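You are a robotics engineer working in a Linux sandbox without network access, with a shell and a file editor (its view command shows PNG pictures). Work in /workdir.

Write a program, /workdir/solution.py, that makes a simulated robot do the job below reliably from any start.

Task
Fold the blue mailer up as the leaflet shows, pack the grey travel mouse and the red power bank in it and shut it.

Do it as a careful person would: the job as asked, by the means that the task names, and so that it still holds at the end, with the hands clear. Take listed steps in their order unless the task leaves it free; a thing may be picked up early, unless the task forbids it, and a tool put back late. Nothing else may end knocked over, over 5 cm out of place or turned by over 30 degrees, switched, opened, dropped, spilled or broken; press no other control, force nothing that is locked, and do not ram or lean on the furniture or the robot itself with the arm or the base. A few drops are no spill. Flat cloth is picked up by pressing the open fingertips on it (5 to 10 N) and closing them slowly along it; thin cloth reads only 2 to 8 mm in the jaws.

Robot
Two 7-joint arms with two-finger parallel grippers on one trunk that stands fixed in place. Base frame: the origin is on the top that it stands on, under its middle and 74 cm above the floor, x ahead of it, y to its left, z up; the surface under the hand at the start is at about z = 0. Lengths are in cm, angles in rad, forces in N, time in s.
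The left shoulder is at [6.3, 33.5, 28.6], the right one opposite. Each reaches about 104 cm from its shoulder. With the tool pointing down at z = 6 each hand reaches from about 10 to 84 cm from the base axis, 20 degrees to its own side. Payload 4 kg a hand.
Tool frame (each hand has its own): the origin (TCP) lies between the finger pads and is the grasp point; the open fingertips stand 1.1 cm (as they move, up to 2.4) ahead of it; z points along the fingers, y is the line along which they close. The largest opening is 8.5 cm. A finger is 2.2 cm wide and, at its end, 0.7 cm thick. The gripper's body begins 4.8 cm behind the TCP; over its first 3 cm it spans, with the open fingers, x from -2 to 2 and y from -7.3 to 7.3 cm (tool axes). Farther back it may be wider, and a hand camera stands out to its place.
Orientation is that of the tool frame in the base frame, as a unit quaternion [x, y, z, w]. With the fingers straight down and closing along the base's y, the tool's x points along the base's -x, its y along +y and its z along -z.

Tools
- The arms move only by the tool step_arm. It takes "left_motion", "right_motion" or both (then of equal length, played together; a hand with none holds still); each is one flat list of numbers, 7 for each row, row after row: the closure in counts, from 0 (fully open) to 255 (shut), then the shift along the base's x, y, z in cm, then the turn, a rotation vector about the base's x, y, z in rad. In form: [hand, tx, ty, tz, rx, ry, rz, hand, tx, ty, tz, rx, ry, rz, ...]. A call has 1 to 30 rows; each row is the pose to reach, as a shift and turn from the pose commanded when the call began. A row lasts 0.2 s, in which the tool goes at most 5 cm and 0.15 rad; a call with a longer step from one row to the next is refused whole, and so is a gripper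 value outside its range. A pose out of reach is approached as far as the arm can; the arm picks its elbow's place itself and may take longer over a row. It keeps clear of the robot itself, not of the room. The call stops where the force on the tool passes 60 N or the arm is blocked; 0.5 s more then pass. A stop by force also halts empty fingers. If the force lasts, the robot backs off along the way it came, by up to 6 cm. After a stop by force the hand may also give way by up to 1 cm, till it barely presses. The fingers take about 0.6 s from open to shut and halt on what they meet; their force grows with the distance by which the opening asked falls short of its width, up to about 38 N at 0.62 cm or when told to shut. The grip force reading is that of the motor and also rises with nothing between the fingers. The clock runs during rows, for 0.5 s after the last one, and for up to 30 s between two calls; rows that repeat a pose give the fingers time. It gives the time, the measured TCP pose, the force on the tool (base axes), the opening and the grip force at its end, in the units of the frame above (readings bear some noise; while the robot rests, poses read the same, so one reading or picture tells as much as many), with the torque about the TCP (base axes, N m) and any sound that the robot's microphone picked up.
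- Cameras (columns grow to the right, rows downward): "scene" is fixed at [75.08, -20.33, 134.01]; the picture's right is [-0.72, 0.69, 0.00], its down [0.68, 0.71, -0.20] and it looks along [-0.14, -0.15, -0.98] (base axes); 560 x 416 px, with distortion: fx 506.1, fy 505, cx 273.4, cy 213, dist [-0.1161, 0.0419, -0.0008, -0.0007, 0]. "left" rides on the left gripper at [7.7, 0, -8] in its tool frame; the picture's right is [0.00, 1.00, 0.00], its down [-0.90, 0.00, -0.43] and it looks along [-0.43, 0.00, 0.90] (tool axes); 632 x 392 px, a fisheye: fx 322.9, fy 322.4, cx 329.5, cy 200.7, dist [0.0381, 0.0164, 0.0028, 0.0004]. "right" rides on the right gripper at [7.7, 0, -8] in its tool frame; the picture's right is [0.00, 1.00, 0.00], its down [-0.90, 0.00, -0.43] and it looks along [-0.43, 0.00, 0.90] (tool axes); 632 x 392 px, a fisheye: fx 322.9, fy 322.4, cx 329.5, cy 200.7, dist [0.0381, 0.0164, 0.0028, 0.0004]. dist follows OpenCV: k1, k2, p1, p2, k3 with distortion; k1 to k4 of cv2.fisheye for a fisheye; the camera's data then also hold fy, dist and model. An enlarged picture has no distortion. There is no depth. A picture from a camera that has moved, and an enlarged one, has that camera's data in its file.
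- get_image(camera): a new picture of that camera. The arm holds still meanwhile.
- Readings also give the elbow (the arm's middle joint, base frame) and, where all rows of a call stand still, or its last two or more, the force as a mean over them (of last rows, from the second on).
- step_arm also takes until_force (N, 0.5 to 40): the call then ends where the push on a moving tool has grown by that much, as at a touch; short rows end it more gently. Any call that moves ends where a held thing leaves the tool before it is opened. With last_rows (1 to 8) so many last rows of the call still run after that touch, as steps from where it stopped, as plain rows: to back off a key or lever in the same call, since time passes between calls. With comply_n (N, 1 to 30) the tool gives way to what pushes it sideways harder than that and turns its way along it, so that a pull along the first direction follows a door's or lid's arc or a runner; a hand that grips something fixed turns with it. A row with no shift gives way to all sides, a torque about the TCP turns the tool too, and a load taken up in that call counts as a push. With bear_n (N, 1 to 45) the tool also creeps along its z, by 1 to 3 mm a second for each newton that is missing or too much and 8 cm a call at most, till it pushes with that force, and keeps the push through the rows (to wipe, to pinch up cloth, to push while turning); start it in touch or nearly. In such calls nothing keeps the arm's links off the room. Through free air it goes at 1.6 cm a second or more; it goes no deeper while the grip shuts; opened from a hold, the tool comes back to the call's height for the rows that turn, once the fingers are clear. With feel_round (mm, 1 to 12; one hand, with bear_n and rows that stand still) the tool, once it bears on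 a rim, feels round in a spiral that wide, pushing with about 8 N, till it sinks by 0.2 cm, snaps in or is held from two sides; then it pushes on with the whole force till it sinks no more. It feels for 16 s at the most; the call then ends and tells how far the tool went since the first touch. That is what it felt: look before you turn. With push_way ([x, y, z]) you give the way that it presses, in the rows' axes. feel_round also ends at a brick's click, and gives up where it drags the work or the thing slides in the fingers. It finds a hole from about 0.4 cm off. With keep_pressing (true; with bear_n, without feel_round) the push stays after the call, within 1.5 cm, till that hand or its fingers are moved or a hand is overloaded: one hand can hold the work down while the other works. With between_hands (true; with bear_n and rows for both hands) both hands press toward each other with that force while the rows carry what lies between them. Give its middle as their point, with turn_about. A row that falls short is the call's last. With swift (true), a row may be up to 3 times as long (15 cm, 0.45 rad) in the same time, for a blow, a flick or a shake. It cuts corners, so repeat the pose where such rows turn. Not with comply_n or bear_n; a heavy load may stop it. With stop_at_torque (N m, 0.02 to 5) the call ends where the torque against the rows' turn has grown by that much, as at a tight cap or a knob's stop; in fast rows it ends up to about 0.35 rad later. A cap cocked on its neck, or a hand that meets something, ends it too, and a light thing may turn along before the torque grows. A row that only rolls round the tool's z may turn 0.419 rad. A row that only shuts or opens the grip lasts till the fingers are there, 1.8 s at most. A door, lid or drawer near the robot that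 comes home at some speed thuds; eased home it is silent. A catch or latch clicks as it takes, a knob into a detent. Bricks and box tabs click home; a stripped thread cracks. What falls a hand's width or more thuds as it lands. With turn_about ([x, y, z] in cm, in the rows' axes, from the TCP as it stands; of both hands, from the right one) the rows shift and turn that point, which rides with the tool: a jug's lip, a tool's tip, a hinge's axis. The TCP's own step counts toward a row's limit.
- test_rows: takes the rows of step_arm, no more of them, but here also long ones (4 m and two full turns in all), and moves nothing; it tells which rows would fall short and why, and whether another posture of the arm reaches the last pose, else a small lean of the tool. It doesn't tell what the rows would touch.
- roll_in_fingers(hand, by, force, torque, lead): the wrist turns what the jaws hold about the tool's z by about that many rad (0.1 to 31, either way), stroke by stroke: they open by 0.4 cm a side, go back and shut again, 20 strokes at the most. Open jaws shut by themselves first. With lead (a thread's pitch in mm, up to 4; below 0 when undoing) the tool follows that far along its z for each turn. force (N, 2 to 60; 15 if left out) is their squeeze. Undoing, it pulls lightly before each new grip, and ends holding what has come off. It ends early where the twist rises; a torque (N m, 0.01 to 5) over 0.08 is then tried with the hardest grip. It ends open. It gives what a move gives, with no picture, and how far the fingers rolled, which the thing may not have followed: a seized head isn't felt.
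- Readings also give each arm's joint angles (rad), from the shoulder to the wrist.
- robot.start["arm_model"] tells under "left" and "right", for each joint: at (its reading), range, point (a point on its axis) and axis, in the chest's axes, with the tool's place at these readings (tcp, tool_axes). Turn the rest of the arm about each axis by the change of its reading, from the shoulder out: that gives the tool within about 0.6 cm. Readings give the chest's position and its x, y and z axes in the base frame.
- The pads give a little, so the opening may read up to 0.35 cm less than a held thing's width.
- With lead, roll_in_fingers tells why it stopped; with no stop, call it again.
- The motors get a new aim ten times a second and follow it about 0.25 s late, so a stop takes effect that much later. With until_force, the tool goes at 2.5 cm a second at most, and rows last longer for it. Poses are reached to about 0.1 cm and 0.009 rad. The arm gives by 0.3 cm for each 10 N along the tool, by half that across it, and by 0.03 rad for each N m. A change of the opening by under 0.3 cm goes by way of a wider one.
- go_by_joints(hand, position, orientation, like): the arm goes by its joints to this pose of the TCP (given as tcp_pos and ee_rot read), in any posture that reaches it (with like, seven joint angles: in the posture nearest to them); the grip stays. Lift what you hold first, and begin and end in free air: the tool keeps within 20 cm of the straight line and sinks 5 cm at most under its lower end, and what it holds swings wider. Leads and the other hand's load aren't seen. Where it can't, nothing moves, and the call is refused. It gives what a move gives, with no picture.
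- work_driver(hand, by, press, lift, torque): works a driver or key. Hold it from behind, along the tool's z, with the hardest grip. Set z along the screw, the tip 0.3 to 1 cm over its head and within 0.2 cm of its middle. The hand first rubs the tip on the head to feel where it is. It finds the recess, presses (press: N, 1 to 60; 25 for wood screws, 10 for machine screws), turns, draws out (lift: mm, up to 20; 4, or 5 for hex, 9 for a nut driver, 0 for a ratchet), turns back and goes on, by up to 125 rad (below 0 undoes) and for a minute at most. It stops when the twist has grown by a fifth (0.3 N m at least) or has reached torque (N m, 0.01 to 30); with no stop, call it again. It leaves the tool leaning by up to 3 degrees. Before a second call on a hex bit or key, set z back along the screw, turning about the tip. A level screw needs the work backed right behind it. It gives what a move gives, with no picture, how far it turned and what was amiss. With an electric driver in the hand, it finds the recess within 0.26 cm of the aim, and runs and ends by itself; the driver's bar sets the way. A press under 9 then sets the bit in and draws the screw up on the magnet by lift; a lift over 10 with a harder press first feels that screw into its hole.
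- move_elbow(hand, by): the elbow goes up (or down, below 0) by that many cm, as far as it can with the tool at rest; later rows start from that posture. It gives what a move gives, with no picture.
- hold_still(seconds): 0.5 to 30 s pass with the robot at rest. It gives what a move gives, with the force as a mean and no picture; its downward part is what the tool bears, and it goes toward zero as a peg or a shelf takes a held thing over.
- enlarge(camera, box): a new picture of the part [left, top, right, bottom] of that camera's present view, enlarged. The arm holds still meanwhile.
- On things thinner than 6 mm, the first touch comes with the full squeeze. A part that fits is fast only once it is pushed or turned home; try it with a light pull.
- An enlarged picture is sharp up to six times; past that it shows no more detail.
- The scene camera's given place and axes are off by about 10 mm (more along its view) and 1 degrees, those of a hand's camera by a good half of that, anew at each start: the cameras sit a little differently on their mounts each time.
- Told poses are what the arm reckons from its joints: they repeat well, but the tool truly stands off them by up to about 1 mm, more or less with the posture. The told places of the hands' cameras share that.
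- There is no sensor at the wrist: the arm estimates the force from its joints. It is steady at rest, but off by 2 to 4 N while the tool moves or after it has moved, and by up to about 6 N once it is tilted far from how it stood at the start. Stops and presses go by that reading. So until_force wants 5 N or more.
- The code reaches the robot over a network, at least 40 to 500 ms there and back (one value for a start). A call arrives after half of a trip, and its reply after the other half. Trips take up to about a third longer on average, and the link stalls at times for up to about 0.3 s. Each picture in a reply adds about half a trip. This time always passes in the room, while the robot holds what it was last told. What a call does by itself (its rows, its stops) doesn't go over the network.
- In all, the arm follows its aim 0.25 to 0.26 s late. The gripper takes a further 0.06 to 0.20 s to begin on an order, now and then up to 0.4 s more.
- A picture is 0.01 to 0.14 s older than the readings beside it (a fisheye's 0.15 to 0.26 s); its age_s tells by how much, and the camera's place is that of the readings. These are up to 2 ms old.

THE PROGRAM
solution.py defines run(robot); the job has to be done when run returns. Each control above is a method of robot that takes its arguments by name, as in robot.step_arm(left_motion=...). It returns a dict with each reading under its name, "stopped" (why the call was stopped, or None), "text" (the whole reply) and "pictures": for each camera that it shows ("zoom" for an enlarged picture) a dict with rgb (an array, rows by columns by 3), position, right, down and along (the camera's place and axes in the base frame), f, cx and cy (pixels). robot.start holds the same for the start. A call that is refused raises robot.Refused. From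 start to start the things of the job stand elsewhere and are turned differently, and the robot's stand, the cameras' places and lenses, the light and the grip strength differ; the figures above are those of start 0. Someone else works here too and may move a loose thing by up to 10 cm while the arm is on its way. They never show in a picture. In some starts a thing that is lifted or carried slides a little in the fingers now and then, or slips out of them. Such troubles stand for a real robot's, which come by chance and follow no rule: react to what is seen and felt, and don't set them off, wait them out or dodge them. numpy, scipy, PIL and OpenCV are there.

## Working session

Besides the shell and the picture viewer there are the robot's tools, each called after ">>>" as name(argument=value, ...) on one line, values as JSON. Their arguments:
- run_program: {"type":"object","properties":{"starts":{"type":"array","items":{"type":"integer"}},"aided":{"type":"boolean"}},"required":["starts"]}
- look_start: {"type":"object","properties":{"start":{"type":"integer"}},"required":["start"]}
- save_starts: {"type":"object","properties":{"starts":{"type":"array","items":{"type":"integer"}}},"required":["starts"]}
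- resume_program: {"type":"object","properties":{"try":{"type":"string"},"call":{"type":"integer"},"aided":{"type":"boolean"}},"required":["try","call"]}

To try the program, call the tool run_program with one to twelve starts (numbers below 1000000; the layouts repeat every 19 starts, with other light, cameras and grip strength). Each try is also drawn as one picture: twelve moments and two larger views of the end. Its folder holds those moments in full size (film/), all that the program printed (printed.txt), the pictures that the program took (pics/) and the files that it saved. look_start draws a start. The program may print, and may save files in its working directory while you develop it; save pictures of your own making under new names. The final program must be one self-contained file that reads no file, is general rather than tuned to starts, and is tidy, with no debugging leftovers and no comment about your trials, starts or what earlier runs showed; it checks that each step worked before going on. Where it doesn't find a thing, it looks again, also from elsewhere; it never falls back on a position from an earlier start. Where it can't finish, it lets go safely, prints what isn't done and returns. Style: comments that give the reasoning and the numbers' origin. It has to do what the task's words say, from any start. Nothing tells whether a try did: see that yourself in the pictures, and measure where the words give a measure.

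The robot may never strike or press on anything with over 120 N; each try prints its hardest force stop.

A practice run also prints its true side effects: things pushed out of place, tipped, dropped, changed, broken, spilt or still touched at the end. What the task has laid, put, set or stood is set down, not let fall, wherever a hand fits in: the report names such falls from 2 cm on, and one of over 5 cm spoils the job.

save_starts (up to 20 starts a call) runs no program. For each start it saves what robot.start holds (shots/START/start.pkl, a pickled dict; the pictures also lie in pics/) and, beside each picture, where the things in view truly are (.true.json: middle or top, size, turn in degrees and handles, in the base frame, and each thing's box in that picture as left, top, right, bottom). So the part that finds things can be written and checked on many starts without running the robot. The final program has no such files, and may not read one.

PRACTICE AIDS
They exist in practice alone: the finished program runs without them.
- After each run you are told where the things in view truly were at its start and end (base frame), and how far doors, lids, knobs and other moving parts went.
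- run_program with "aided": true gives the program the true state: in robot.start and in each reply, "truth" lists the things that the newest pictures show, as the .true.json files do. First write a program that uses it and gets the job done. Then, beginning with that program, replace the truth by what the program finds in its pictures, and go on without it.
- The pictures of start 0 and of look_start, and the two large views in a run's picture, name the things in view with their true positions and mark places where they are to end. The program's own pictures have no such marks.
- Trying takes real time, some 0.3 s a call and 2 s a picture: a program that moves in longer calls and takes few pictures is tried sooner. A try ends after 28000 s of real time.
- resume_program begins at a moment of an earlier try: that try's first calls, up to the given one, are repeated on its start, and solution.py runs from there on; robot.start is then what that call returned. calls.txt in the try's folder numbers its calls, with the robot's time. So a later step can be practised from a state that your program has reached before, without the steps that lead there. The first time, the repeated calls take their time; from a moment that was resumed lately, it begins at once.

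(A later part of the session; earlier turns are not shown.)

>>> run_program(starts=[72,78,81,82,90,91,92,93,94,1045,7003,31338])

```text
start 72: the program ran to its end; ended at 573 s after 283 calls; force stops 0; side effects: none; picture: runs/063_start72/film.png
truly, at the start (base frame, cm): blue mailer middle [58.0, -35.0, 0.2], turned 142.0 degrees; grey travel mouse middle [59.5, -65.3, 1.1], turned 92.0 degrees; blue mailer inside top [57.7, -35.3, 0.3], turned 142.0 degrees; red power bank middle [31.9, -33.5, 0.9], turned -138.0 degrees; blue mailer lid middle [47.0, -49.3, 0.2], turned to -0.0 degrees (shut 90.0, open 0.0); blue mailer tuck flap middle [41.8, -56.0, 0.2], turned to -0.0 degrees (shut 90.0, open 0.0); blue mailer left lid wing middle [55.7, -56.0, 0.2], turned to 0.0 degrees (shut 90.0, open 0.0); blue mailer back wall middle [52.4, -42.2, 0.2], turned to -0.0 degrees (shut 90.0, open 0.0); leaflet middle [27.8, -66.3, 13.3], turned 133.0 degrees; blue mailer right lid wing middle [38.2, -42.6, 0.2], turned to 0.0 degrees (shut 90.0, open 0.0); blue mailer left back ear middle [62.1, -49.5, 0.2], turned to 0.0 degrees (shut 90.0, open 0.0); blue mailer right inner wall middle [42.2, -22.9, 0.2], turned to 0.0 degrees (shut 90.0, open 0.0); blue mailer right back ear middle [42.9, -34.7, 0.2], turned to 0.0 degrees (shut 90.0, open 0.0); blue mailer right wall top middle [44.9, -25.0, 0.2], turned to 0.0 degrees (shut 90.0, open 0.0); dishcloth middle [15.9, 5.5, 1.6], its own corners [[14.9, -0.7, 0.2], [6.7, 1.9, 0.1], [20.9, 16.9, 0.1], [30.6, 0.1, 0.1]], 33% lying open; blue mailer right front ear middle [53.8, -20.6, 0.2], turned to -0.0 degrees (shut 90.0, open 0.0)
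truly, at the end (base frame, cm): blue mailer middle [46.2, -23.9, 0.2], turned 96.0 degrees; blue mailer right wall top middle [45.2, -14.4, 6.5], turned to 83.6 degrees (shut 90.0, open 0.0); blue mailer left wall top middle [47.2, -33.4, 6.5], turned to 86.1 degrees (shut 90.0, open 0.0); blue mailer right outer wall middle [45.2, -14.1, 3.3], turned to 89.6 degrees (shut 90.0, open 0.0); blue mailer right front ear middle [48.7, -14.1, 3.4], turned to 89.5 degrees (shut 90.0, open 0.0); blue mailer right lid wing middle [45.3, -15.3, 3.9], turned to 90.9 degrees (shut 90.0, open 0.0); blue mailer right inner wall middle [45.3, -14.8, 3.4], turned to 95.7 degrees (shut 90.0, open 0.0); blue mailer left front ear middle [50.8, -33.0, 3.4], turned to 89.5 degrees (shut 90.0, open 0.0); blue mailer left outer wall middle [47.3, -33.7, 3.3], turned to 89.6 degrees (shut 90.0, open 0.0); blue mailer left lid wing middle [47.1, -32.4, 3.9], turned to 93.2 degrees (shut 90.0, open 0.0); blue mailer left inner wall middle [47.2, -33.0, 3.4], turned to 93.2 degrees (shut 90.0, open 0.0); blue mailer lid middle [46.2, -23.9, 6.2], turned to 91.1 degrees (shut 90.0, open 0.0); blue mailer tuck flap middle [51.9, -23.3, 3.2], turned to 88.4 degrees (shut 90.0, open 0.0); blue mailer front wall middle [52.4, -23.2, 3.3], turned to 85.3 degrees (shut 90.0, open 0.0); blue mailer back wall middle [40.4, -24.5, 3.3], turned to 91.2 degrees (shut 90.0, open 0.0); leaflet middle [27.8, -66.3, 13.3], turned 133.0 degrees
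truly, parts that move: blue mailer lid turns from 90 (shut) to 0 (open) degrees: -0 at the start, -0.9 to 91.1 on the way, 91.1 at the end; blue mailer tuck flap turns from 90 (shut) to 0 (open) degrees: -0 at the start, -0.5 to 108 on the way, 88.4 at the end; blue mailer left lid wing turns from 90 (shut) to 0 (open) degrees: 0 at the start, 0 to 172 on the way, 93.2 at the end; blue mailer back wall turns from 90 (shut) to 0 (open) degrees: -0 at the start, -0.4 to 142.7 on the way, 91.2 at the end; blue mailer right lid wing turns from 90 (shut) to 0 (open) degrees: 0 at the start, 0 to 172 on the way, 90.9 at the end; blue mailer left back ear turns from 90 (shut) to 0 (open) degrees: 0 at the start, -11.6 to 162.5 on the way, 89.5 at the end; blue mailer right inner wall turns from 90 (shut) to 0 (open) degrees: 0 at the start, 0 to 109 on the way, 95.7 at the end; blue mailer right back ear turns from 90 (shut) to 0 (open) degrees: 0 at the start, -12.1 to 168.7 on the way, 89.5 at the end
Trouble while packing the grey travel mouse: stopped in row 5 (right hand): the held thing left the tool.
The mailer is folded, packed and shut.

start 78: the program ran to its end; ended at 256 s after 206 calls; force stops 0; side effects: none; picture: runs/063_start78/film.png
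truly, at the start (base frame, cm): blue mailer middle [58.8, -30.5, 0.2], turned 165.0 degrees; grey travel mouse middle [57.6, -68.4, 1.1], turned -164.0 degrees; blue mailer inside top [58.7, -30.9, 0.3], turned 165.0 degrees; red power bank middle [29.9, -32.5, 0.9], turned 162.0 degrees; leaflet middle [31.4, -67.6, 13.3], turned 138.0 degrees; blue mailer tuck flap middle [51.9, -56.1, 0.2], turned to -0.0 degrees (shut 90.0, open 0.0); blue mailer right lid wing middle [43.5, -45.1, 0.2], turned to 0.0 degrees (shut 90.0, open 0.0); blue mailer lid middle [54.1, -47.9, 0.2], turned to -0.0 degrees (shut 90.0, open 0.0); blue mailer right front ear middle [49.4, -18.8, 0.2], turned to -0.0 degrees (shut 90.0, open 0.0); dishcloth middle [15.9, 5.5, 1.6], its own corners [[14.9, -0.6, 0.2], [6.7, 1.9, 0.1], [20.9, 16.9, 0.1], [30.6, 0.1, 0.1]], 33% lying open; blue mailer right inner wall middle [39.5, -25.4, 0.2], turned to 0.0 degrees (shut 90.0, open 0.0); blue mailer right wall top middle [42.9, -26.2, 0.2], turned to 0.0 degrees (shut 90.0, open 0.0); blue mailer left lid wing middle [64.8, -50.8, 0.2], turned to 0.0 degrees (shut 90.0, open 0.0); blue mailer right outer wall middle [46.2, -27.2, 0.2], turned to -0.0 degrees (shut 90.0, open 0.0); blue mailer back wall middle [56.4, -39.3, 0.2], turned to -0.0 degrees (shut 90.0, open 0.0); blue mailer right back ear middle [44.8, -36.0, 0.2], turned to 0.0 degrees (shut 90.0, open 0.0)
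truly, at the end (base frame, cm): blue mailer middle [65.2, 20.8, -67.3], turned 88.0 degrees; grey travel mouse middle [57.6, -68.4, 1.1], turned -164.0 degrees; blue mailer inside top [65.6, 20.8, -67.4], turned 88.0 degrees; red power bank middle [29.9, -32.5, 0.9], turned 162.0 degrees; red plug middle [78.8, -62.1, 0.6], turned 135.0 degrees; dishcloth middle [15.9, 5.4, 1.6], its own corners [[14.9, -0.6, 0.2], [6.7, 1.9, 0.1], [20.9, 16.9, 0.1], [30.3, -0.1, 0.1]], 34% lying open; red lead middle [89.1, -58.1, 0.3]
truly, parts that move: blue mailer tuck flap turns from 90 (shut) to 0 (open) degrees: -0 at the start, -0 to 0.5 on the way, 0.5 at the end; blue mailer right lid wing turns from 90 (shut) to 0 (open) degrees: 0 at the start, 0 to 0 on the way, -0 at the end; blue mailer lid turns from 90 (shut) to 0 (open) degrees: -0 at the start, -0.1 to 8.2 on the way, 0.2 at the end; blue mailer right front ear turns from 90 (shut) to 0 (open) degrees: -0 at the start, -18 to 0.1 on the way, -4.5 at the end; blue mailer right inner wall turns from 90 (shut) to 0 (open) degrees: 0 at the start, 0 to 1.3 on the way, 0.2 at the end; blue mailer right wall top turns from 90 (shut) to 0 (open) degrees: 0 at the start, -0.1 to 3.2 on the way, -0.1 at the end; blue mailer left lid wing turns from 90 (shut) to 0 (open) degrees: 0 at the start, 0 to 0.2 on the way, 0.2 at the end; blue mailer right outer wall turns from 90 (shut) to 0 (open) degrees: -0 at the start, -0.3 to 4.4 on the way, -0.3 at the end
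Trouble while folding the back wall: the right arm has no posture for the pose wanted.
Trouble while seeing the mailer: the right arm has no posture for the pose wanted.
Trouble while seeing the mailer: the right arm has no posture for the pose wanted.
Trouble while seeing the mailer: the right arm has no posture for the pose wanted.
Trouble while seeing the mailer: the right arm has no posture for the pose wanted.
Trouble while seeing the mailer: the right arm has no posture for the pose wanted.
Trouble while seeing the mailer: the mailer is not to be made out in the pictures.
Trouble while seeing the mailer: the right arm has no posture for the pose wanted.
Trouble while seeing the mailer: the right arm has no posture for the pose wanted.
Not done: seeing the mailer, and the steps after it.

start 81: the program ran to its end; ended at 609 s after 266 calls; force stops 0; side effects: none; picture: runs/063_start81/film.png
truly, at the start (base frame, cm): blue mailer middle [58.2, -37.3, 0.2], turned 127.0 degrees; grey travel mouse middle [59.4, -62.0, 1.1], turned 2.0 degrees; blue mailer inside top [57.8, -37.5, 0.3], turned 127.0 degrees; red power bank middle [22.9, -41.5, 0.9], turned 129.0 degrees; leaflet middle [34.9, -74.2, 13.3], turned 135.0 degrees; blue mailer left lid wing middle [50.5, -57.0, 0.2], turned to 0.0 degrees (shut 90.0, open 0.0); blue mailer tuck flap middle [37.1, -53.3, 0.2], turned to -0.0 degrees (shut 90.0, open 0.0); blue mailer lid middle [43.9, -48.1, 0.2], turned to -0.0 degrees (shut 90.0, open 0.0); blue mailer left back ear middle [58.4, -52.3, 0.2], turned to 0.0 degrees (shut 90.0, open 0.0); blue mailer back wall middle [51.0, -42.8, 0.2], turned to -0.0 degrees (shut 90.0, open 0.0); blue mailer right lid wing middle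 [37.1, -39.4, 0.2], turned to 0.0 degrees (shut 90.0, open 0.0); blue mailer left outer wall middle [66.1, -47.6, 0.2], turned to -0.0 degrees (shut 90.0, open 0.0); blue mailer left wall top middle [68.2, -50.4, 0.2], turned to 0.0 degrees (shut 90.0, open 0.0); blue mailer right inner wall middle [46.1, -21.4, 0.2], turned to 0.0 degrees (shut 90.0, open 0.0); blue mailer left inner wall middle [70.2, -53.1, 0.2], turned to 0.0 degrees (shut 90.0, open 0.0); blue mailer right back ear middle [43.7, -33.0, 0.2], turned to 0.0 degrees (shut 90.0, open 0.0)
truly, at the end (base frame, cm): blue mailer middle [46.1, -22.7, 0.2], turned 96.0 degrees; blue mailer right wall top middle [45.1, -13.2, 6.5], turned to 81.1 degrees (shut 90.0, open 0.0); blue mailer left wall top middle [47.1, -32.1, 6.5], turned to 86.2 degrees (shut 90.0, open 0.0); blue mailer right outer wall middle [45.1, -12.9, 3.3], turned to 89.6 degrees (shut 90.0, open 0.0); blue mailer right lid wing middle [45.2, -14.1, 3.9], turned to 92.2 degrees (shut 90.0, open 0.0); blue mailer left outer wall middle [47.1, -32.5, 3.3], turned to 89.6 degrees (shut 90.0, open 0.0); blue mailer right inner wall middle [45.2, -13.6, 3.5], turned to 98.2 degrees (shut 90.0, open 0.0); blue mailer left lid wing middle [46.9, -31.2, 3.9], turned to 93.3 degrees (shut 90.0, open 0.0); blue mailer left inner wall middle [47.0, -31.8, 3.4], turned to 93.1 degrees (shut 90.0, open 0.0); blue mailer lid middle [46.1, -22.7, 6.2], turned to 91.1 degrees (shut 90.0, open 0.0); blue mailer front wall middle [52.0, -22.1, 3.3], turned to 89.1 degrees (shut 90.0, open 0.0); blue mailer tuck flap middle [51.7, -22.1, 3.2], turned to 88.5 degrees (shut 90.0, open 0.0); blue mailer back wall middle [40.3, -23.3, 3.3], turned to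 91.2 degrees (shut 90.0, open 0.0); leaflet middle [34.9, -74.2, 13.3], turned 135.0 degrees; dishcloth middle [15.9, 5.5, 1.6], its own corners [[14.9, -0.7, 0.2], [6.7, 1.9, 0.1], [20.9, 16.9, 0.1], [30.6, 0.1, 0.1]], 33% lying open; red plug middle [78.7, -62.1, 0.6], turned 135.0 degrees
truly, parts that move: blue mailer left lid wing turns from 90 (shut) to 0 (open) degrees: 0 at the start, 0 to 172 on the way, 93.3 at the end; blue mailer tuck flap turns from 90 (shut) to 0 (open) degrees: -0 at the start, -0.1 to 108.2 on the way, 88.5 at the end; blue mailer lid turns from 90 (shut) to 0 (open) degrees: -0 at the start, -1.8 to 91.1 on the way, 91.1 at the end; blue mailer left back ear turns from 90 (shut) to 0 (open) degrees: 0 at the start, -15.6 to 163.9 on the way, 89.5 at the end; blue mailer back wall turns from 90 (shut) to 0 (open) degrees: -0 at the start, -0.4 to 144.2 on the way, 91.2 at the end; blue mailer right lid wing turns from 90 (shut) to 0 (open) degrees: 0 at the start, 0 to 172 on the way, 92.2 at the end; blue mailer left outer wall turns from 90 (shut) to 0 (open) degrees: -0 at the start, -0 to 90.4 on the way, 89.6 at the end; blue mailer left wall top turns from 90 (shut) to 0 (open) degrees: 0 at the start, 0 to 98.9 on the way, 86.2 at the end
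The mailer is folded, packed and shut.

start 82: the program ran to its end; ended at 624 s after 277 calls; force stops 0; side effects: none; picture: runs/063_start82/film.png
truly, at the start (base frame, cm): blue mailer middle [62.4, -39.2, 0.2], turned 120.0 degrees; grey travel mouse middle [59.9, -65.7, 1.1], turned -171.0 degrees; blue mailer inside top [62.0, -39.4, 0.3], turned 120.0 degrees; red power bank middle [28.8, -33.2, 0.9], turned 144.0 degrees; leaflet middle [31.0, -66.8, 13.3], turned 134.0 degrees; dishcloth middle [15.9, 5.5, 1.6], its own corners [[14.9, -0.7, 0.2], [6.7, 1.9, 0.1], [20.9, 16.9, 0.1], [30.6, 0.1, 0.1]], 33% lying open; blue mailer lid middle [46.9, -48.3, 0.2], turned to -0.0 degrees (shut 90.0, open 0.0); blue mailer left lid wing middle [52.5, -57.8, 0.2], turned to 0.0 degrees (shut 90.0, open 0.0); blue mailer tuck flap middle [39.6, -52.6, 0.2], turned to -0.0 degrees (shut 90.0, open 0.0); blue mailer back wall middle [54.6, -43.8, 0.2], turned to -0.0 degrees (shut 90.0, open 0.0); blue mailer left back ear middle [60.8, -54.2, 0.2], turned to 0.0 degrees (shut 90.0, open 0.0); blue mailer right inner wall middle [52.3, -22.0, 0.2], turned to 0.0 degrees (shut 90.0, open 0.0); blue mailer right lid wing middle [41.3, -38.8, 0.2], turned to 0.0 degrees (shut 90.0, open 0.0); blue mailer right wall top middle [54.0, -25.0, 0.2], turned to 0.0 degrees (shut 90.0, open 0.0); blue mailer right back ear middle [48.6, -33.3, 0.2], turned to 0.0 degrees (shut 90.0, open 0.0); blue mailer left outer wall middle [69.0, -50.4, 0.2], turned to -0.0 degrees (shut 90.0, open 0.0)
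truly, at the end (base frame, cm): blue mailer right wall top middle [46.6, -12.0, 6.5], turned to 82.5 degrees (shut 90.0, open 0.0); blue mailer left wall top middle [46.1, -31.0, 6.5], turned to 86.6 degrees (shut 90.0, open 0.0); blue mailer right outer wall middle [46.6, -11.7, 3.3], turned to 89.6 degrees (shut 90.0, open 0.0); blue mailer right lid wing middle [46.5, -12.9, 3.9], turned to 91.9 degrees (shut 90.0, open 0.0); blue mailer left outer wall middle [46.1, -31.4, 3.3], turned to 89.6 degrees (shut 90.0, open 0.0); blue mailer right inner wall middle [46.5, -12.4, 3.4], turned to 96.8 degrees (shut 90.0, open 0.0); blue mailer left lid wing middle [46.1, -30.1, 3.9], turned to 92.3 degrees (shut 90.0, open 0.0); blue mailer left inner wall middle [46.2, -30.7, 3.4], turned to 92.7 degrees (shut 90.0, open 0.0); blue mailer lid middle [46.3, -21.5, 6.2], turned to 91.1 degrees (shut 90.0, open 0.0); blue mailer front wall middle [52.3, -21.6, 3.3], turned to 89.1 degrees (shut 90.0, open 0.0); blue mailer tuck flap middle [52.0, -21.6, 3.2], turned to 88.5 degrees (shut 90.0, open 0.0); blue mailer back wall middle [40.5, -21.4, 3.3], turned to 91.2 degrees (shut 90.0, open 0.0); leaflet middle [31.0, -66.8, 13.3], turned 134.0 degrees; dishcloth middle [15.9, 5.5, 1.6], its own corners [[14.9, -0.7, 0.2], [6.7, 1.9, 0.1], [20.9, 16.9, 0.1], [30.6, 0.1, 0.1]], 33% lying open; red plug middle [78.7, -62.1, 0.6], turned 135.0 degrees
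truly, parts that move: blue mailer lid turns from 90 (shut) to 0 (open) degrees: -0 at the start, -2.8 to 91.1 on the way, 91.1 at the end; blue mailer left lid wing turns from 90 (shut) to 0 (open) degrees: 0 at the start, 0 to 172 on the way, 92.3 at the end; blue mailer tuck flap turns from 90 (shut) to 0 (open) degrees: -0 at the start, -0 to 110.3 on the way, 88.5 at the end; blue mailer back wall turns from 90 (shut) to 0 (open) degrees: -0 at the start, -0.3 to 143.4 on the way, 91.2 at the end; blue mailer left back ear turns from 90 (shut) to 0 (open) degrees: 0 at the start, -12.9 to 164.8 on the way, 89.5 at the end; blue mailer right inner wall turns from 90 (shut) to 0 (open) degrees: 0 at the start, 0 to 109.4 on the way, 96.8 at the end; blue mailer right lid wing turns from 90 (shut) to 0 (open) degrees: 0 at the start, 0 to 172 on the way, 91.9 at the end; blue mailer right wall top turns from 90 (shut) to 0 (open) degrees: 0 at the start, 0 to 99.2 on the way, 82.5 at the end
The mailer is folded, packed and shut.

start 90: the program ran to its end; ended at 612 s after 265 calls; force stops 0; side effects: none; picture: runs/063_start90/film.png
truly, at the start (base frame, cm): blue mailer middle [61.3, -37.7, 0.2], turned 125.0 degrees; grey travel mouse middle [56.4, -65.5, 1.1], turned 156.0 degrees; blue mailer inside top [60.9, -37.9, 0.3], turned 125.0 degrees; red power bank middle [28.8, -27.0, 0.9], turned -32.0 degrees; leaflet middle [25.5, -63.4, 13.3], turned 136.0 degrees; blue mailer tuck flap middle [39.5, -52.8, 0.2], turned to -0.0 degrees (shut 90.0, open 0.0); blue mailer lid middle [46.5, -47.9, 0.2], turned to -0.0 degrees (shut 90.0, open 0.0); blue mailer right lid wing middle [40.2, -38.9, 0.2], turned to 0.0 degrees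 (shut 90.0, open 0.0); blue mailer right inner wall middle [49.9, -21.3, 0.2], turned to 0.0 degrees (shut 90.0, open 0.0); blue mailer right front ear middle [61.7, -22.7, 0.2], turned to -0.0 degrees (shut 90.0, open 0.0); blue mailer right wall top middle [51.9, -24.1, 0.2], turned to 0.0 degrees (shut 90.0, open 0.0); blue mailer left lid wing middle [52.7, -57.0, 0.2], turned to 0.0 degrees (shut 90.0, open 0.0); blue mailer back wall middle [53.8, -42.9, 0.2], turned to -0.0 degrees (shut 90.0, open 0.0); blue mailer right back ear middle [47.0, -32.8, 0.2], turned to 0.0 degrees (shut 90.0, open 0.0); blue mailer right outer wall middle [53.9, -27.0, 0.2], turned to -0.0 degrees (shut 90.0, open 0.0); blue mailer left back ear middle [60.8, -52.7, 0.2], turned to 0.0 degrees (shut 90.0, open 0.0)
truly, at the end (base frame, cm): blue mailer right wall top middle [45.1, -13.6, 6.5], turned to 83.4 degrees (shut 90.0, open 0.0); blue mailer left wall top middle [47.2, -32.5, 6.5], turned to 85.0 degrees (shut 90.0, open 0.0); blue mailer right outer wall middle [45.1, -13.2, 3.3], turned to 89.6 degrees (shut 90.0, open 0.0); blue mailer right lid wing middle [45.1, -14.5, 3.9], turned to 92.7 degrees (shut 90.0, open 0.0); blue mailer right inner wall middle [45.1, -13.9, 3.4], turned to 95.9 degrees (shut 90.0, open 0.0); blue mailer left outer wall middle [47.3, -32.8, 3.3], turned to 89.6 degrees (shut 90.0, open 0.0); blue mailer left lid wing middle [47.1, -31.6, 3.9], turned to 93.0 degrees (shut 90.0, open 0.0); blue mailer left inner wall middle [47.2, -32.1, 3.4], turned to 94.4 degrees (shut 90.0, open 0.0); blue mailer lid middle [46.1, -23.0, 6.2], turned to 91.1 degrees (shut 90.0, open 0.0); blue mailer front wall middle [52.1, -22.4, 3.3], turned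 to 89.1 degrees (shut 90.0, open 0.0); blue mailer tuck flap middle [51.8, -22.4, 3.2], turned to 88.5 degrees (shut 90.0, open 0.0); blue mailer back wall middle [40.4, -23.7, 3.3], turned to 91.2 degrees (shut 90.0, open 0.0); leaflet middle [25.5, -63.4, 13.3], turned 136.0 degrees; dishcloth middle [15.9, 5.5, 1.6], its own corners [[14.9, -0.6, 0.2], [6.7, 1.9, 0.1], [20.9, 16.9, 0.1], [30.6, 0.1, 0.1]], 33% lying open; red plug middle [78.8, -62.1, 0.6], turned 135.0 degrees
truly, parts that move: blue mailer tuck flap turns from 90 (shut) to 0 (open) degrees: -0 at the start, -0.1 to 109.2 on the way, 88.5 at the end; blue mailer lid turns from 90 (shut) to 0 (open) degrees: -0 at the start, -2.4 to 91.1 on the way, 91.1 at the end; blue mailer right lid wing turns from 90 (shut) to 0 (open) degrees: 0 at the start, 0 to 172 on the way, 92.7 at the end; blue mailer right inner wall turns from 90 (shut) to 0 (open) degrees: 0 at the start, 0 to 109 on the way, 95.9 at the end; blue mailer right front ear turns from 90 (shut) to 0 (open) degrees: -0 at the start, -18.6 to 162.5 on the way, 89.5 at the end; blue mailer right wall top turns from 90 (shut) to 0 (open) degrees: 0 at the start, 0 to 99.3 on the way, 83.4 at the end; blue mailer left lid wing turns from 90 (shut) to 0 (open) degrees: 0 at the start, 0 to 172 on the way, 93 at the end; blue mailer back wall turns from 90 (shut) to 0 (open) degrees: -0 at the start, -0.4 to 143.6 on the way, 91.2 at the end
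The mailer is folded, packed and shut.

start 91: the program ran to its end; ended at 594 s after 268 calls; force stops 0; side effects: none; picture: runs/063_start91/film.png
truly, at the start (base frame, cm): blue mailer middle [58.0, -35.0, 0.2], turned 142.0 degrees; grey travel mouse middle [59.5, -65.3, 1.1], turned 92.0 degrees; blue mailer inside top [57.7, -35.3, 0.3], turned 142.0 degrees; red power bank middle [31.9, -33.5, 0.9], turned -138.0 degrees; blue mailer right lid wing middle [38.3, -42.6, 0.2], turned to 0.0 degrees (shut 90.0, open 0.0); blue mailer lid middle [47.1, -49.2, 0.2], turned to -0.0 degrees (shut 90.0, open 0.0); blue mailer right back ear middle [42.9, -34.7, 0.2], turned to 0.0 degrees (shut 90.0, open 0.0); blue mailer back wall middle [52.5, -42.2, 0.2], turned to -0.0 degrees (shut 90.0, open 0.0); dishcloth middle [15.9, 5.5, 1.6], its own corners [[14.9, -0.6, 0.2], [6.7, 1.9, 0.1], [20.9, 16.9, 0.1], [30.6, 0.1, 0.1]], 33% lying open; blue mailer right inner wall middle [42.2, -22.9, 0.2], turned to 0.0 degrees (shut 90.0, open 0.0); blue mailer tuck flap middle [41.9, -56.0, 0.2], turned to -0.0 degrees (shut 90.0, open 0.0); blue mailer right wall top middle [44.9, -25.0, 0.2], turned to 0.0 degrees (shut 90.0, open 0.0); leaflet middle [27.9, -66.2, 13.3], turned 133.0 degrees; blue mailer right front ear middle [53.8, -20.5, 0.2], turned to -0.0 degrees (shut 90.0, open 0.0); blue mailer left lid wing middle [55.8, -56.0, 0.2], turned to 0.0 degrees (shut 90.0, open 0.0); blue mailer right outer wall middle [47.7, -27.1, 0.2], turned to -0.0 degrees (shut 90.0, open 0.0)
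truly, at the end (base frame, cm): blue mailer middle [46.8, -22.1, 0.2], turned 94.0 degrees; blue mailer right wall top middle [46.1, -12.6, 6.5], turned to 84.4 degrees (shut 90.0, open 0.0); blue mailer left wall top middle [47.5, -31.6, 6.5], turned to 87.0 degrees (shut 90.0, open 0.0); blue mailer right outer wall middle [46.1, -12.3, 3.3], turned to 89.6 degrees (shut 90.0, open 0.0); blue mailer right front ear middle [49.7, -12.3, 3.4], turned to 89.5 degrees (shut 90.0, open 0.0); blue mailer right lid wing middle [46.1, -13.5, 3.9], turned to 91.6 degrees (shut 90.0, open 0.0); blue mailer left front ear middle [51.1, -31.3, 3.4], turned to 89.5 degrees (shut 90.0, open 0.0); blue mailer left outer wall middle [47.5, -31.9, 3.3], turned to 89.6 degrees (shut 90.0, open 0.0); blue mailer right inner wall middle [46.1, -13.0, 3.4], turned to 95.0 degrees (shut 90.0, open 0.0); blue mailer left lid wing middle [47.3, -30.7, 3.9], turned to 91.5 degrees (shut 90.0, open 0.0); blue mailer left inner wall middle [47.4, -31.2, 3.4], turned to 92.3 degrees (shut 90.0, open 0.0); blue mailer lid middle [46.8, -22.1, 6.2], turned to 91.1 degrees (shut 90.0, open 0.0); blue mailer tuck flap middle [52.4, -21.7, 3.2], turned to 88.4 degrees (shut 90.0, open 0.0); blue mailer front wall middle [53.0, -21.6, 3.3], turned to 83.9 degrees (shut 90.0, open 0.0); blue mailer back wall middle [41.0, -22.5, 3.3], turned to 91.2 degrees (shut 90.0, open 0.0); leaflet middle [27.9, -66.2, 13.3], turned 133.0 degrees
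truly, parts that move: blue mailer right lid wing turns from 90 (shut) to 0 (open) degrees: 0 at the start, 0 to 172 on the way, 91.6 at the end; blue mailer lid turns from 90 (shut) to 0 (open) degrees: -0 at the start, -1.5 to 91.1 on the way, 91.1 at the end; blue mailer right back ear turns from 90 (shut) to 0 (open) degrees: 0 at the start, -15 to 164.2 on the way, 89.5 at the end; blue mailer back wall turns from 90 (shut) to 0 (open) degrees: -0 at the start, -0.4 to 144.3 on the way, 91.2 at the end; blue mailer right inner wall turns from 90 (shut) to 0 (open) degrees: 0 at the start, 0 to 109 on the way, 95 at the end; blue mailer tuck flap turns from 90 (shut) to 0 (open) degrees: -0 at the start, -0.1 to 108.6 on the way, 88.4 at the end; blue mailer right wall top turns from 90 (shut) to 0 (open) degrees: 0 at the start, 0 to 99.3 on the way, 84.4 at the end; blue mailer right front ear turns from 90 (shut) to 0 (open) degrees: -0 at the start, -27 to 162.9 on the way, 89.5 at the end
The mailer is folded, packed and shut.

start 92: the program ran to its end; ended at 685 s after 326 calls; force stops 0; side effects: none; picture: runs/063_start92/film.png
truly, at the start (base frame, cm): blue mailer middle [60.2, -32.3, 0.2], turned 130.0 degrees; grey travel mouse middle [65.5, -60.5, 1.1], turned 35.0 degrees; blue mailer inside top [59.9, -32.5, 0.3], turned 130.0 degrees; red power bank middle [31.4, -32.4, 0.9], turned -137.0 degrees; leaflet middle [25.4, -63.0, 13.3], turned 136.0 degrees; blue mailer right front ear middle [59.2, -17.3, 0.2], turned to -0.0 degrees (shut 90.0, open 0.0); blue mailer right inner wall middle [47.3, -17.1, 0.2], turned to 0.0 degrees (shut 90.0, open 0.0); blue mailer tuck flap middle [40.0, -49.4, 0.2], turned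 to -0.0 degrees (shut 90.0, open 0.0); blue mailer right wall top middle [49.5, -19.7, 0.2], turned to 0.0 degrees (shut 90.0, open 0.0); blue mailer right outer wall middle [51.8, -22.4, 0.2], turned to -0.0 degrees (shut 90.0, open 0.0); blue mailer left lid wing middle [53.5, -52.3, 0.2], turned to 0.0 degrees (shut 90.0, open 0.0); blue mailer lid middle [46.5, -43.9, 0.2], turned to -0.0 degrees (shut 90.0, open 0.0); blue mailer right back ear middle [45.5, -28.8, 0.2], turned to 0.0 degrees (shut 90.0, open 0.0); blue mailer front wall middle [67.1, -26.5, 0.2], turned to 0.0 degrees (shut 90.0, open 0.0); blue mailer right lid wing middle [39.3, -35.5, 0.2], turned to 0.0 degrees (shut 90.0, open 0.0); blue mailer left back ear middle [61.2, -47.3, 0.2], turned to 0.0 degrees (shut 90.0, open 0.0)
truly, at the end (base frame, cm): blue mailer right wall top middle [44.4, -13.0, 6.5], turned to 82.9 degrees (shut 90.0, open 0.0); blue mailer left wall top middle [46.8, -31.9, 6.5], turned to 86.8 degrees (shut 90.0, open 0.0); blue mailer right outer wall middle [44.4, -12.7, 3.3], turned to 89.6 degrees (shut 90.0, open 0.0); blue mailer right lid wing middle [44.5, -13.9, 3.9], turned to 91.3 degrees (shut 90.0, open 0.0); blue mailer right inner wall middle [44.5, -13.4, 3.4], turned to 96.4 degrees (shut 90.0, open 0.0); blue mailer left outer wall middle [46.8, -32.3, 3.3], turned to 89.6 degrees (shut 90.0, open 0.0); blue mailer left lid wing middle [46.6, -31.0, 3.9], turned to 92.1 degrees (shut 90.0, open 0.0); blue mailer left inner wall middle [46.8, -31.6, 3.4], turned to 92.5 degrees (shut 90.0, open 0.0); blue mailer lid middle [45.6, -22.5, 6.2], turned to 91.1 degrees (shut 90.0, open 0.0); blue mailer front wall middle [51.5, -21.7, 3.3], turned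 to 89.1 degrees (shut 90.0, open 0.0); blue mailer tuck flap middle [51.2, -21.8, 3.2], turned to 88.5 degrees (shut 90.0, open 0.0); blue mailer back wall middle [39.8, -23.2, 3.3], turned to 91.2 degrees (shut 90.0, open 0.0); leaflet middle [25.4, -63.0, 13.3], turned 136.0 degrees; dishcloth middle [15.9, 5.5, 1.6], its own corners [[14.9, -0.6, 0.2], [6.7, 1.9, 0.1], [20.9, 16.9, 0.1], [30.6, 0.1, 0.1]], 33% lying open; red plug middle [78.8, -62.1, 0.6], turned 135.0 degrees
truly, parts that move: blue mailer right front ear turns from 90 (shut) to 0 (open) degrees: -0 at the start, -17.2 to 162.5 on the way, 89.5 at the end; blue mailer right inner wall turns from 90 (shut) to 0 (open) degrees: 0 at the start, -0.3 to 108.7 on the way, 96.4 at the end; blue mailer tuck flap turns from 90 (shut) to 0 (open) degrees: -0 at the start, -0 to 109.8 on the way, 88.5 at the end; blue mailer right wall top turns from 90 (shut) to 0 (open) degrees: 0 at the start, -0.5 to 99.4 on the way, 82.9 at the end; blue mailer right outer wall turns from 90 (shut) to 0 (open) degrees: -0 at the start, -0.1 to 90.4 on the way, 89.6 at the end; blue mailer left lid wing turns from 90 (shut) to 0 (open) degrees: 0 at the start, 0 to 172 on the way, 92.1 at the end; blue mailer lid turns from 90 (shut) to 0 (open) degrees: -0 at the start, -3.6 to 91.1 on the way, 91.1 at the end; blue mailer right back ear turns from 90 (shut) to 0 (open) degrees: 0 at the start, -16.2 to 165.6 on the way, 89.5 at the end
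Trouble while packing the grey travel mouse: stopped in row 11 (right hand): the held thing left the tool.
Trouble while packing the grey travel mouse: stopped in row 8 (right hand): the held thing left the tool.
The mailer is folded, packed and shut.

start 93: the program ran to its end; ended at 557 s after 269 calls; force stops 0; side effects: none; picture: runs/063_start93/film.png
truly, at the start (base frame, cm): blue mailer middle [49.7, -31.3, 0.2], turned 147.0 degrees; grey travel mouse middle [61.4, -70.6, 1.1], turned 25.0 degrees; blue mailer inside top [49.5, -31.7, 0.3], turned 147.0 degrees; red power bank middle [27.1, -33.6, 0.9], turned 0.0 degrees; blue mailer right front ear middle [44.3, -17.3, 0.2], turned to -0.0 degrees (shut 90.0, open 0.0); blue mailer right wall top middle [35.8, -22.4, 0.2], turned to 0.0 degrees (shut 90.0, open 0.0); blue mailer right outer wall middle [38.7, -24.3, 0.2], turned to -0.0 degrees (shut 90.0, open 0.0); blue mailer right inner wall middle [32.9, -20.5, 0.2], turned to 0.0 degrees (shut 90.0, open 0.0); blue mailer front wall middle [54.6, -23.7, 0.2], turned to 0.0 degrees (shut 90.0, open 0.0); blue mailer right back ear middle [34.7, -32.3, 0.2], turned to 0.0 degrees (shut 90.0, open 0.0); blue mailer left front ear middle [64.7, -30.4, 0.2], turned to -0.0 degrees (shut 90.0, open 0.0); leaflet middle [36.2, -74.2, 13.3], turned 137.0 degrees; blue mailer back wall middle [44.8, -38.9, 0.2], turned to -0.0 degrees (shut 90.0, open 0.0); dishcloth middle [15.9, 5.5, 1.6], its own corners [[14.9, -0.6, 0.2], [6.7, 1.9, 0.1], [20.9, 16.9, 0.1], [30.6, 0.1, 0.1]], 33% lying open; blue mailer left outer wall middle [60.6, -38.4, 0.2], turned to -0.0 degrees (shut 90.0, open 0.0)
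truly, at the end (base frame, cm): blue mailer middle [45.8, -23.0, 0.2], turned 97.0 degrees; blue mailer right wall top middle [44.7, -13.6, 6.5], turned to 81.8 degrees (shut 90.0, open 0.0); blue mailer left wall top middle [47.0, -32.5, 6.5], turned to 82.7 degrees (shut 90.0, open 0.0); blue mailer right front ear middle [48.3, -13.2, 3.4], turned to 89.5 degrees (shut 90.0, open 0.0); blue mailer right outer wall middle [44.7, -13.3, 3.3], turned to 89.6 degrees (shut 90.0, open 0.0); blue mailer left front ear middle [50.5, -32.1, 3.4], turned to 89.5 degrees (shut 90.0, open 0.0); blue mailer right lid wing middle [44.8, -14.5, 3.9], turned to 92.6 degrees (shut 90.0, open 0.0); blue mailer left outer wall middle [47.0, -32.8, 3.3], turned to 89.6 degrees (shut 90.0, open 0.0); blue mailer right inner wall middle [44.8, -14.0, 3.5], turned to 97.5 degrees (shut 90.0, open 0.0); blue mailer left lid wing middle [46.8, -31.6, 3.9], turned to 92.4 degrees (shut 90.0, open 0.0); blue mailer left inner wall middle [46.9, -32.1, 3.4], turned to 96.6 degrees (shut 90.0, open 0.0); blue mailer lid middle [45.8, -23.1, 6.2], turned to 91.1 degrees (shut 90.0, open 0.0); blue mailer tuck flap middle [51.5, -22.4, 3.2], turned to 88.4 degrees (shut 90.0, open 0.0); blue mailer front wall middle [52.0, -22.3, 3.3], turned to 84.5 degrees (shut 90.0, open 0.0); blue mailer back wall middle [40.1, -23.7, 3.3], turned to 91.2 degrees (shut 90.0, open 0.0); leaflet middle [36.2, -74.2, 13.3], turned 137.0 degrees
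truly, parts that move: blue mailer right front ear turns from 90 (shut) to 0 (open) degrees: -0 at the start, -18.1 to 162.1 on the way, 89.5 at the end; blue mailer right wall top turns from 90 (shut) to 0 (open) degrees: 0 at the start, 0 to 98.6 on the way, 81.8 at the end; blue mailer right outer wall turns from 90 (shut) to 0 (open) degrees: -0 at the start, -0.1 to 91 on the way, 89.6 at the end; blue mailer right inner wall turns from 90 (shut) to 0 (open) degrees: 0 at the start, 0 to 109.4 on the way, 97.5 at the end; blue mailer front wall turns from 90 (shut) to 0 (open) degrees: 0 at the start, 0 to 143.4 on the way, 84.5 at the end; blue mailer right back ear turns from 90 (shut) to 0 (open) degrees: 0 at the start, -13.2 to 161.1 on the way, 89.5 at the end; blue mailer left front ear turns from 90 (shut) to 0 (open) degrees: -0 at the start, -18.1 to 156.7 on the way, 89.5 at the end; blue mailer back wall turns from 90 (shut) to 0 (open) degrees: -0 at the start, -0.3 to 143.2 on the way, 91.2 at the end
The mailer is folded, packed and shut.

start 94: the program ran to its end; ended at 629 s after 274 calls; force stops 0; side effects: none; picture: runs/063_start94/film.png
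truly, at the start (base frame, cm): blue mailer middle [57.4, -29.5, 0.2], turned 146.0 degrees; grey travel mouse middle [58.7, -65.7, 1.1], turned -47.0 degrees; blue mailer inside top [57.2, -29.8, 0.3], turned 146.0 degrees; red power bank middle [26.4, -38.6, 0.9], turned 34.0 degrees; leaflet middle [34.8, -71.4, 13.3], turned 133.0 degrees; blue mailer tuck flap middle [42.6, -51.4, 0.2], turned to -0.0 degrees (shut 90.0, open 0.0); blue mailer left lid wing middle [56.5, -50.6, 0.2], turned to 0.0 degrees (shut 90.0, open 0.0); blue mailer lid middle [47.3, -44.4, 0.2], turned to -0.0 degrees (shut 90.0, open 0.0); blue mailer right lid wing middle [38.2, -38.2, 0.2], turned to 0.0 degrees (shut 90.0, open 0.0); blue mailer left back ear middle [62.4, -43.7, 0.2], turned to 0.0 degrees (shut 90.0, open 0.0); blue mailer back wall middle [52.3, -37.0, 0.2], turned to -0.0 degrees (shut 90.0, open 0.0); blue mailer right inner wall middle [40.9, -18.3, 0.2], turned to 0.0 degrees (shut 90.0, open 0.0); blue mailer right wall top middle [43.7, -20.3, 0.2], turned to 0.0 degrees (shut 90.0, open 0.0); blue mailer right front ear middle [52.3, -15.3, 0.2], turned to -0.0 degrees (shut 90.0, open 0.0); dishcloth middle [15.9, 5.5, 1.6], its own corners [[14.9, -0.7, 0.2], [6.7, 1.9, 0.1], [20.9, 16.9, 0.1], [30.6, 0.1, 0.1]], 33% lying open; blue mailer right outer wall middle [46.6, -22.2, 0.2], turned to -0.0 degrees (shut 90.0, open 0.0)
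truly, at the end (base frame, cm): blue mailer right wall top middle [46.7, -12.6, 6.5], turned to 84.2 degrees (shut 90.0, open 0.0); blue mailer left wall top middle [47.2, -31.6, 6.5], turned to 87.4 degrees (shut 90.0, open 0.0); blue mailer right outer wall middle [46.7, -12.3, 3.3], turned to 89.6 degrees (shut 90.0, open 0.0); blue mailer right lid wing middle [46.6, -13.5, 3.9], turned to 91.9 degrees (shut 90.0, open 0.0); blue mailer right front ear middle [50.1, -12.5, 3.3], turned to 89.5 degrees (shut 90.0, open 0.0); blue mailer right inner wall middle [46.7, -13.0, 3.4], turned to 95.1 degrees (shut 90.0, open 0.0); blue mailer left front ear middle [50.6, -31.5, 3.3], turned to 89.5 degrees (shut 90.0, open 0.0); blue mailer left outer wall middle [47.2, -32.0, 3.3], turned to 89.6 degrees (shut 90.0, open 0.0); blue mailer left lid wing middle [47.1, -30.7, 3.9], turned to 92.9 degrees (shut 90.0, open 0.0); blue mailer left inner wall middle [47.1, -31.2, 3.4], turned to 91.9 degrees (shut 90.0, open 0.0); blue mailer lid middle [46.9, -22.1, 6.2], turned to 91.1 degrees (shut 90.0, open 0.0); blue mailer front wall middle [53.0, -22.0, 3.3], turned to 86.4 degrees (shut 90.0, open 0.0); blue mailer tuck flap middle [52.6, -22.0, 3.2], turned to 88.4 degrees (shut 90.0, open 0.0); blue mailer back wall middle [41.1, -22.3, 3.3], turned to 91.2 degrees (shut 90.0, open 0.0); leaflet middle [34.8, -71.4, 13.3], turned 133.0 degrees; dishcloth middle [15.9, 5.5, 1.6], its own corners [[14.9, -0.7, 0.2], [6.7, 1.9, 0.1], [20.9, 16.9, 0.1], [30.6, 0.1, 0.1]], 33% lying open
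truly, parts that move: blue mailer tuck flap turns from 90 (shut) to 0 (open) degrees: -0 at the start, -0 to 109.1 on the way, 88.4 at the end; blue mailer left lid wing turns from 90 (shut) to 0 (open) degrees: 0 at the start, -1 to 172 on the way, 92.9 at the end; blue mailer lid turns from 90 (shut) to 0 (open) degrees: -0 at the start, -1.4 to 91.1 on the way, 91.1 at the end; blue mailer right lid wing turns from 90 (shut) to 0 (open) degrees: 0 at the start, 0 to 172 on the way, 91.9 at the end; blue mailer left back ear turns from 90 (shut) to 0 (open) degrees: 0 at the start, -15 to 164.5 on the way, 89.5 at the end; blue mailer back wall turns from 90 (shut) to 0 (open) degrees: -0 at the start, -0.3 to 144.2 on the way, 91.2 at the end; blue mailer right inner wall turns from 90 (shut) to 0 (open) degrees: 0 at the start, 0 to 108.4 on the way, 95.1 at the end; blue mailer right wall top turns from 90 (shut) to 0 (open) degrees: 0 at the start, 0 to 99.1 on the way, 84.2 at the end
The mailer is folded, packed and shut.

start 1045: the program ran to its end; ended at 608 s after 298 calls; force stops 0; side effects: none; picture: runs/063_start1045/film.png
truly, at the start (base frame, cm): blue mailer middle [61.6, -34.9, 0.2], turned 115.0 degrees; grey travel mouse middle [66.7, -63.7, 1.1], turned -40.0 degrees; blue mailer inside top [61.3, -35.0, 0.3], turned 115.0 degrees; red power bank middle [27.6, -35.8, 0.9], turned -127.0 degrees; leaflet middle [28.4, -65.4, 13.3], turned 138.0 degrees; blue mailer right inner wall middle [53.2, -16.8, 0.2], turned to 0.0 degrees (shut 90.0, open 0.0); blue mailer left lid wing middle [50.0, -52.5, 0.2], turned to 0.0 degrees (shut 90.0, open 0.0); dishcloth middle [15.9, 5.5, 1.6], its own corners [[14.9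, -0.6, 0.2], [6.7, 1.9, 0.1], [20.9, 16.9, 0.1], [30.6, 0.1, 0.1]], 33% lying open; blue mailer right wall top middle [54.7, -19.9, 0.2], turned to 0.0 degrees (shut 90.0, open 0.0); blue mailer tuck flap middle [37.7, -46.1, 0.2], turned to -0.0 degrees (shut 90.0, open 0.0); blue mailer lid middle [45.4, -42.5, 0.2], turned to -0.0 degrees (shut 90.0, open 0.0); blue mailer right back ear middle [48.4, -27.7, 0.2], turned to 0.0 degrees (shut 90.0, open 0.0); blue mailer left back ear middle [58.7, -49.6, 0.2], turned to 0.0 degrees (shut 90.0, open 0.0); blue mailer right outer wall middle [56.1, -23.1, 0.2], turned to -0.0 degrees (shut 90.0, open 0.0); blue mailer right lid wing middle [40.7, -32.5, 0.2], turned to 0.0 degrees (shut 90.0, open 0.0); blue mailer back wall middle [53.4, -38.7, 0.2], turned to -0.0 degrees (shut 90.0, open 0.0)
truly, at the end (base frame, cm): blue mailer middle [46.0, -22.9, 0.2], turned 98.0 degrees; blue mailer right wall top middle [44.7, -13.5, 6.5], turned to 82.3 degrees (shut 90.0, open 0.0); blue mailer left wall top middle [47.4, -32.3, 6.5], turned to 87.5 degrees (shut 90.0, open 0.0); blue mailer right outer wall middle [44.6, -13.1, 3.3], turned to 89.6 degrees (shut 90.0, open 0.0); blue mailer right front ear middle [48.1, -13.0, 3.3], turned to 89.5 degrees (shut 90.0, open 0.0); blue mailer right lid wing middle [44.7, -14.4, 3.9], turned to 91.6 degrees (shut 90.0, open 0.0); blue mailer right inner wall middle [44.7, -13.8, 3.4], turned to 97.0 degrees (shut 90.0, open 0.0); blue mailer left outer wall middle [47.4, -32.6, 3.3], turned to 89.6 degrees (shut 90.0, open 0.0); blue mailer left lid wing middle [47.2, -31.4, 3.9], turned to 91.7 degrees (shut 90.0, open 0.0); blue mailer left inner wall middle [47.3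, -31.9, 3.4], turned to 91.9 degrees (shut 90.0, open 0.0); blue mailer lid middle [46.0, -22.9, 6.2], turned to 91.1 degrees (shut 90.0, open 0.0); blue mailer front wall middle [52.1, -22.0, 3.3], turned to 86.2 degrees (shut 90.0, open 0.0); blue mailer tuck flap middle [51.6, -22.1, 3.2], turned to 88.4 degrees (shut 90.0, open 0.0); blue mailer back wall middle [40.3, -23.7, 3.3], turned to 91.2 degrees (shut 90.0, open 0.0); leaflet middle [28.4, -65.4, 13.3], turned 138.0 degrees; dishcloth middle [15.9, 5.5, 1.6], its own corners [[14.9, -0.6, 0.2], [6.7, 1.9, 0.1], [20.9, 16.9, 0.1], [30.6, 0.1, 0.1]], 33% lying open
truly, parts that move: blue mailer right inner wall turns from 90 (shut) to 0 (open) degrees: 0 at the start, 0 to 109.4 on the way, 97 at the end; blue mailer left lid wing turns from 90 (shut) to 0 (open) degrees: 0 at the start, 0 to 172 on the way, 91.7 at the end; blue mailer right wall top turns from 90 (shut) to 0 (open) degrees: 0 at the start, 0 to 99.5 on the way, 82.3 at the end; blue mailer tuck flap turns from 90 (shut) to 0 (open) degrees: -0 at the start, -0.1 to 108.5 on the way, 88.4 at the end; blue mailer lid turns from 90 (shut) to 0 (open) degrees: -0 at the start, -2.5 to 91.1 on the way, 91.1 at the end; blue mailer right back ear turns from 90 (shut) to 0 (open) degrees: 0 at the start, -15.9 to 166.9 on the way, 89.5 at the end; blue mailer left back ear turns from 90 (shut) to 0 (open) degrees: 0 at the start, -15.7 to 162.6 on the way, 89.5 at the end; blue mailer right outer wall turns from 90 (shut) to 0 (open) degrees: -0 at the start, -0.1 to 90.4 on the way, 89.6 at the end
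Trouble while packing the grey travel mouse: stopped in row 7 (right hand): the held thing left the tool.
Trouble while packing the grey travel mouse: stopped in row 3 (right hand): the held thing left the tool.
The mailer is folded, packed and shut.

start 7003: the program ran to its end; ended at 699 s after 268 calls; force stops 0; side effects: none; picture: runs/063_start7003/film.png
truly, at the start (base frame, cm): blue mailer middle [52.7, -33.7, 0.2], turned 142.0 degrees; grey travel mouse middle [65.1, -61.4, 1.1], turned 146.0 degrees; blue mailer inside top [52.5, -34.0, 0.3], turned 142.0 degrees; red power bank middle [30.9, -30.5, 0.9], turned -22.0 degrees; blue mailer left lid wing middle [50.3, -54.6, 0.2], turned to 0.0 degrees (shut 90.0, open 0.0); blue mailer left back ear middle [56.8, -48.1, 0.2], turned to 0.0 degrees (shut 90.0, open 0.0); blue mailer lid middle [41.7, -47.8, 0.2], turned to -0.0 degrees (shut 90.0, open 0.0); blue mailer tuck flap middle [36.4, -54.5, 0.2], turned to -0.0 degrees (shut 90.0, open 0.0); leaflet middle [26.5, -64.4, 13.3], turned 135.0 degrees; blue mailer back wall middle [47.2, -40.8, 0.2], turned to -0.0 degrees (shut 90.0, open 0.0); blue mailer left outer wall middle [63.0, -41.7, 0.2], turned to -0.0 degrees (shut 90.0, open 0.0); blue mailer left wall top middle [65.7, -43.8, 0.2], turned to 0.0 degrees (shut 90.0, open 0.0); blue mailer left inner wall middle [68.4, -45.9, 0.2], turned to 0.0 degrees (shut 90.0, open 0.0); blue mailer right lid wing middle [33.0, -41.0, 0.2], turned to 0.0 degrees (shut 90.0, open 0.0); blue mailer right back ear middle [37.7, -33.2, 0.2], turned to 0.0 degrees (shut 90.0, open 0.0); blue mailer right inner wall middle [37.1, -21.4, 0.2], turned to 0.0 degrees (shut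 90.0, open 0.0)
truly, at the end (base frame, cm): blue mailer right wall top middle [45.1, -14.0, 6.5], turned to 83.8 degrees (shut 90.0, open 0.0); blue mailer left wall top middle [47.2, -32.9, 6.5], turned to 85.3 degrees (shut 90.0, open 0.0); blue mailer right outer wall middle [45.1, -13.7, 3.3], turned to 89.6 degrees (shut 90.0, open 0.0); blue mailer right lid wing middle [45.2, -15.0, 3.9], turned to 93.6 degrees (shut 90.0, open 0.0); blue mailer right inner wall middle [45.2, -14.4, 3.4], turned to 95.5 degrees (shut 90.0, open 0.0); blue mailer left outer wall middle [47.2, -33.3, 3.3], turned to 89.6 degrees (shut 90.0, open 0.0); blue mailer left lid wing middle [47.0, -31.9, 3.9], turned to 94.3 degrees (shut 90.0, open 0.0); blue mailer left inner wall middle [47.1, -32.5, 3.4], turned to 94.0 degrees (shut 90.0, open 0.0); blue mailer lid middle [46.1, -23.5, 6.2], turned to 91.1 degrees (shut 90.0, open 0.0); blue mailer front wall middle [52.1, -22.8, 3.3], turned to 89.1 degrees (shut 90.0, open 0.0); blue mailer tuck flap middle [51.8, -22.9, 3.2], turned to 88.5 degrees (shut 90.0, open 0.0); blue mailer back wall middle [40.3, -24.1, 3.3], turned to 91.2 degrees (shut 90.0, open 0.0); leaflet middle [26.5, -64.4, 13.3], turned 135.0 degrees; dishcloth middle [15.9, 5.5, 1.6], its own corners [[14.9, -0.6, 0.2], [6.7, 1.9, 0.1], [20.9, 16.9, 0.1], [30.6, 0.1, 0.1]], 33% lying open; red plug middle [78.8, -62.1, 0.6], turned 135.0 degrees
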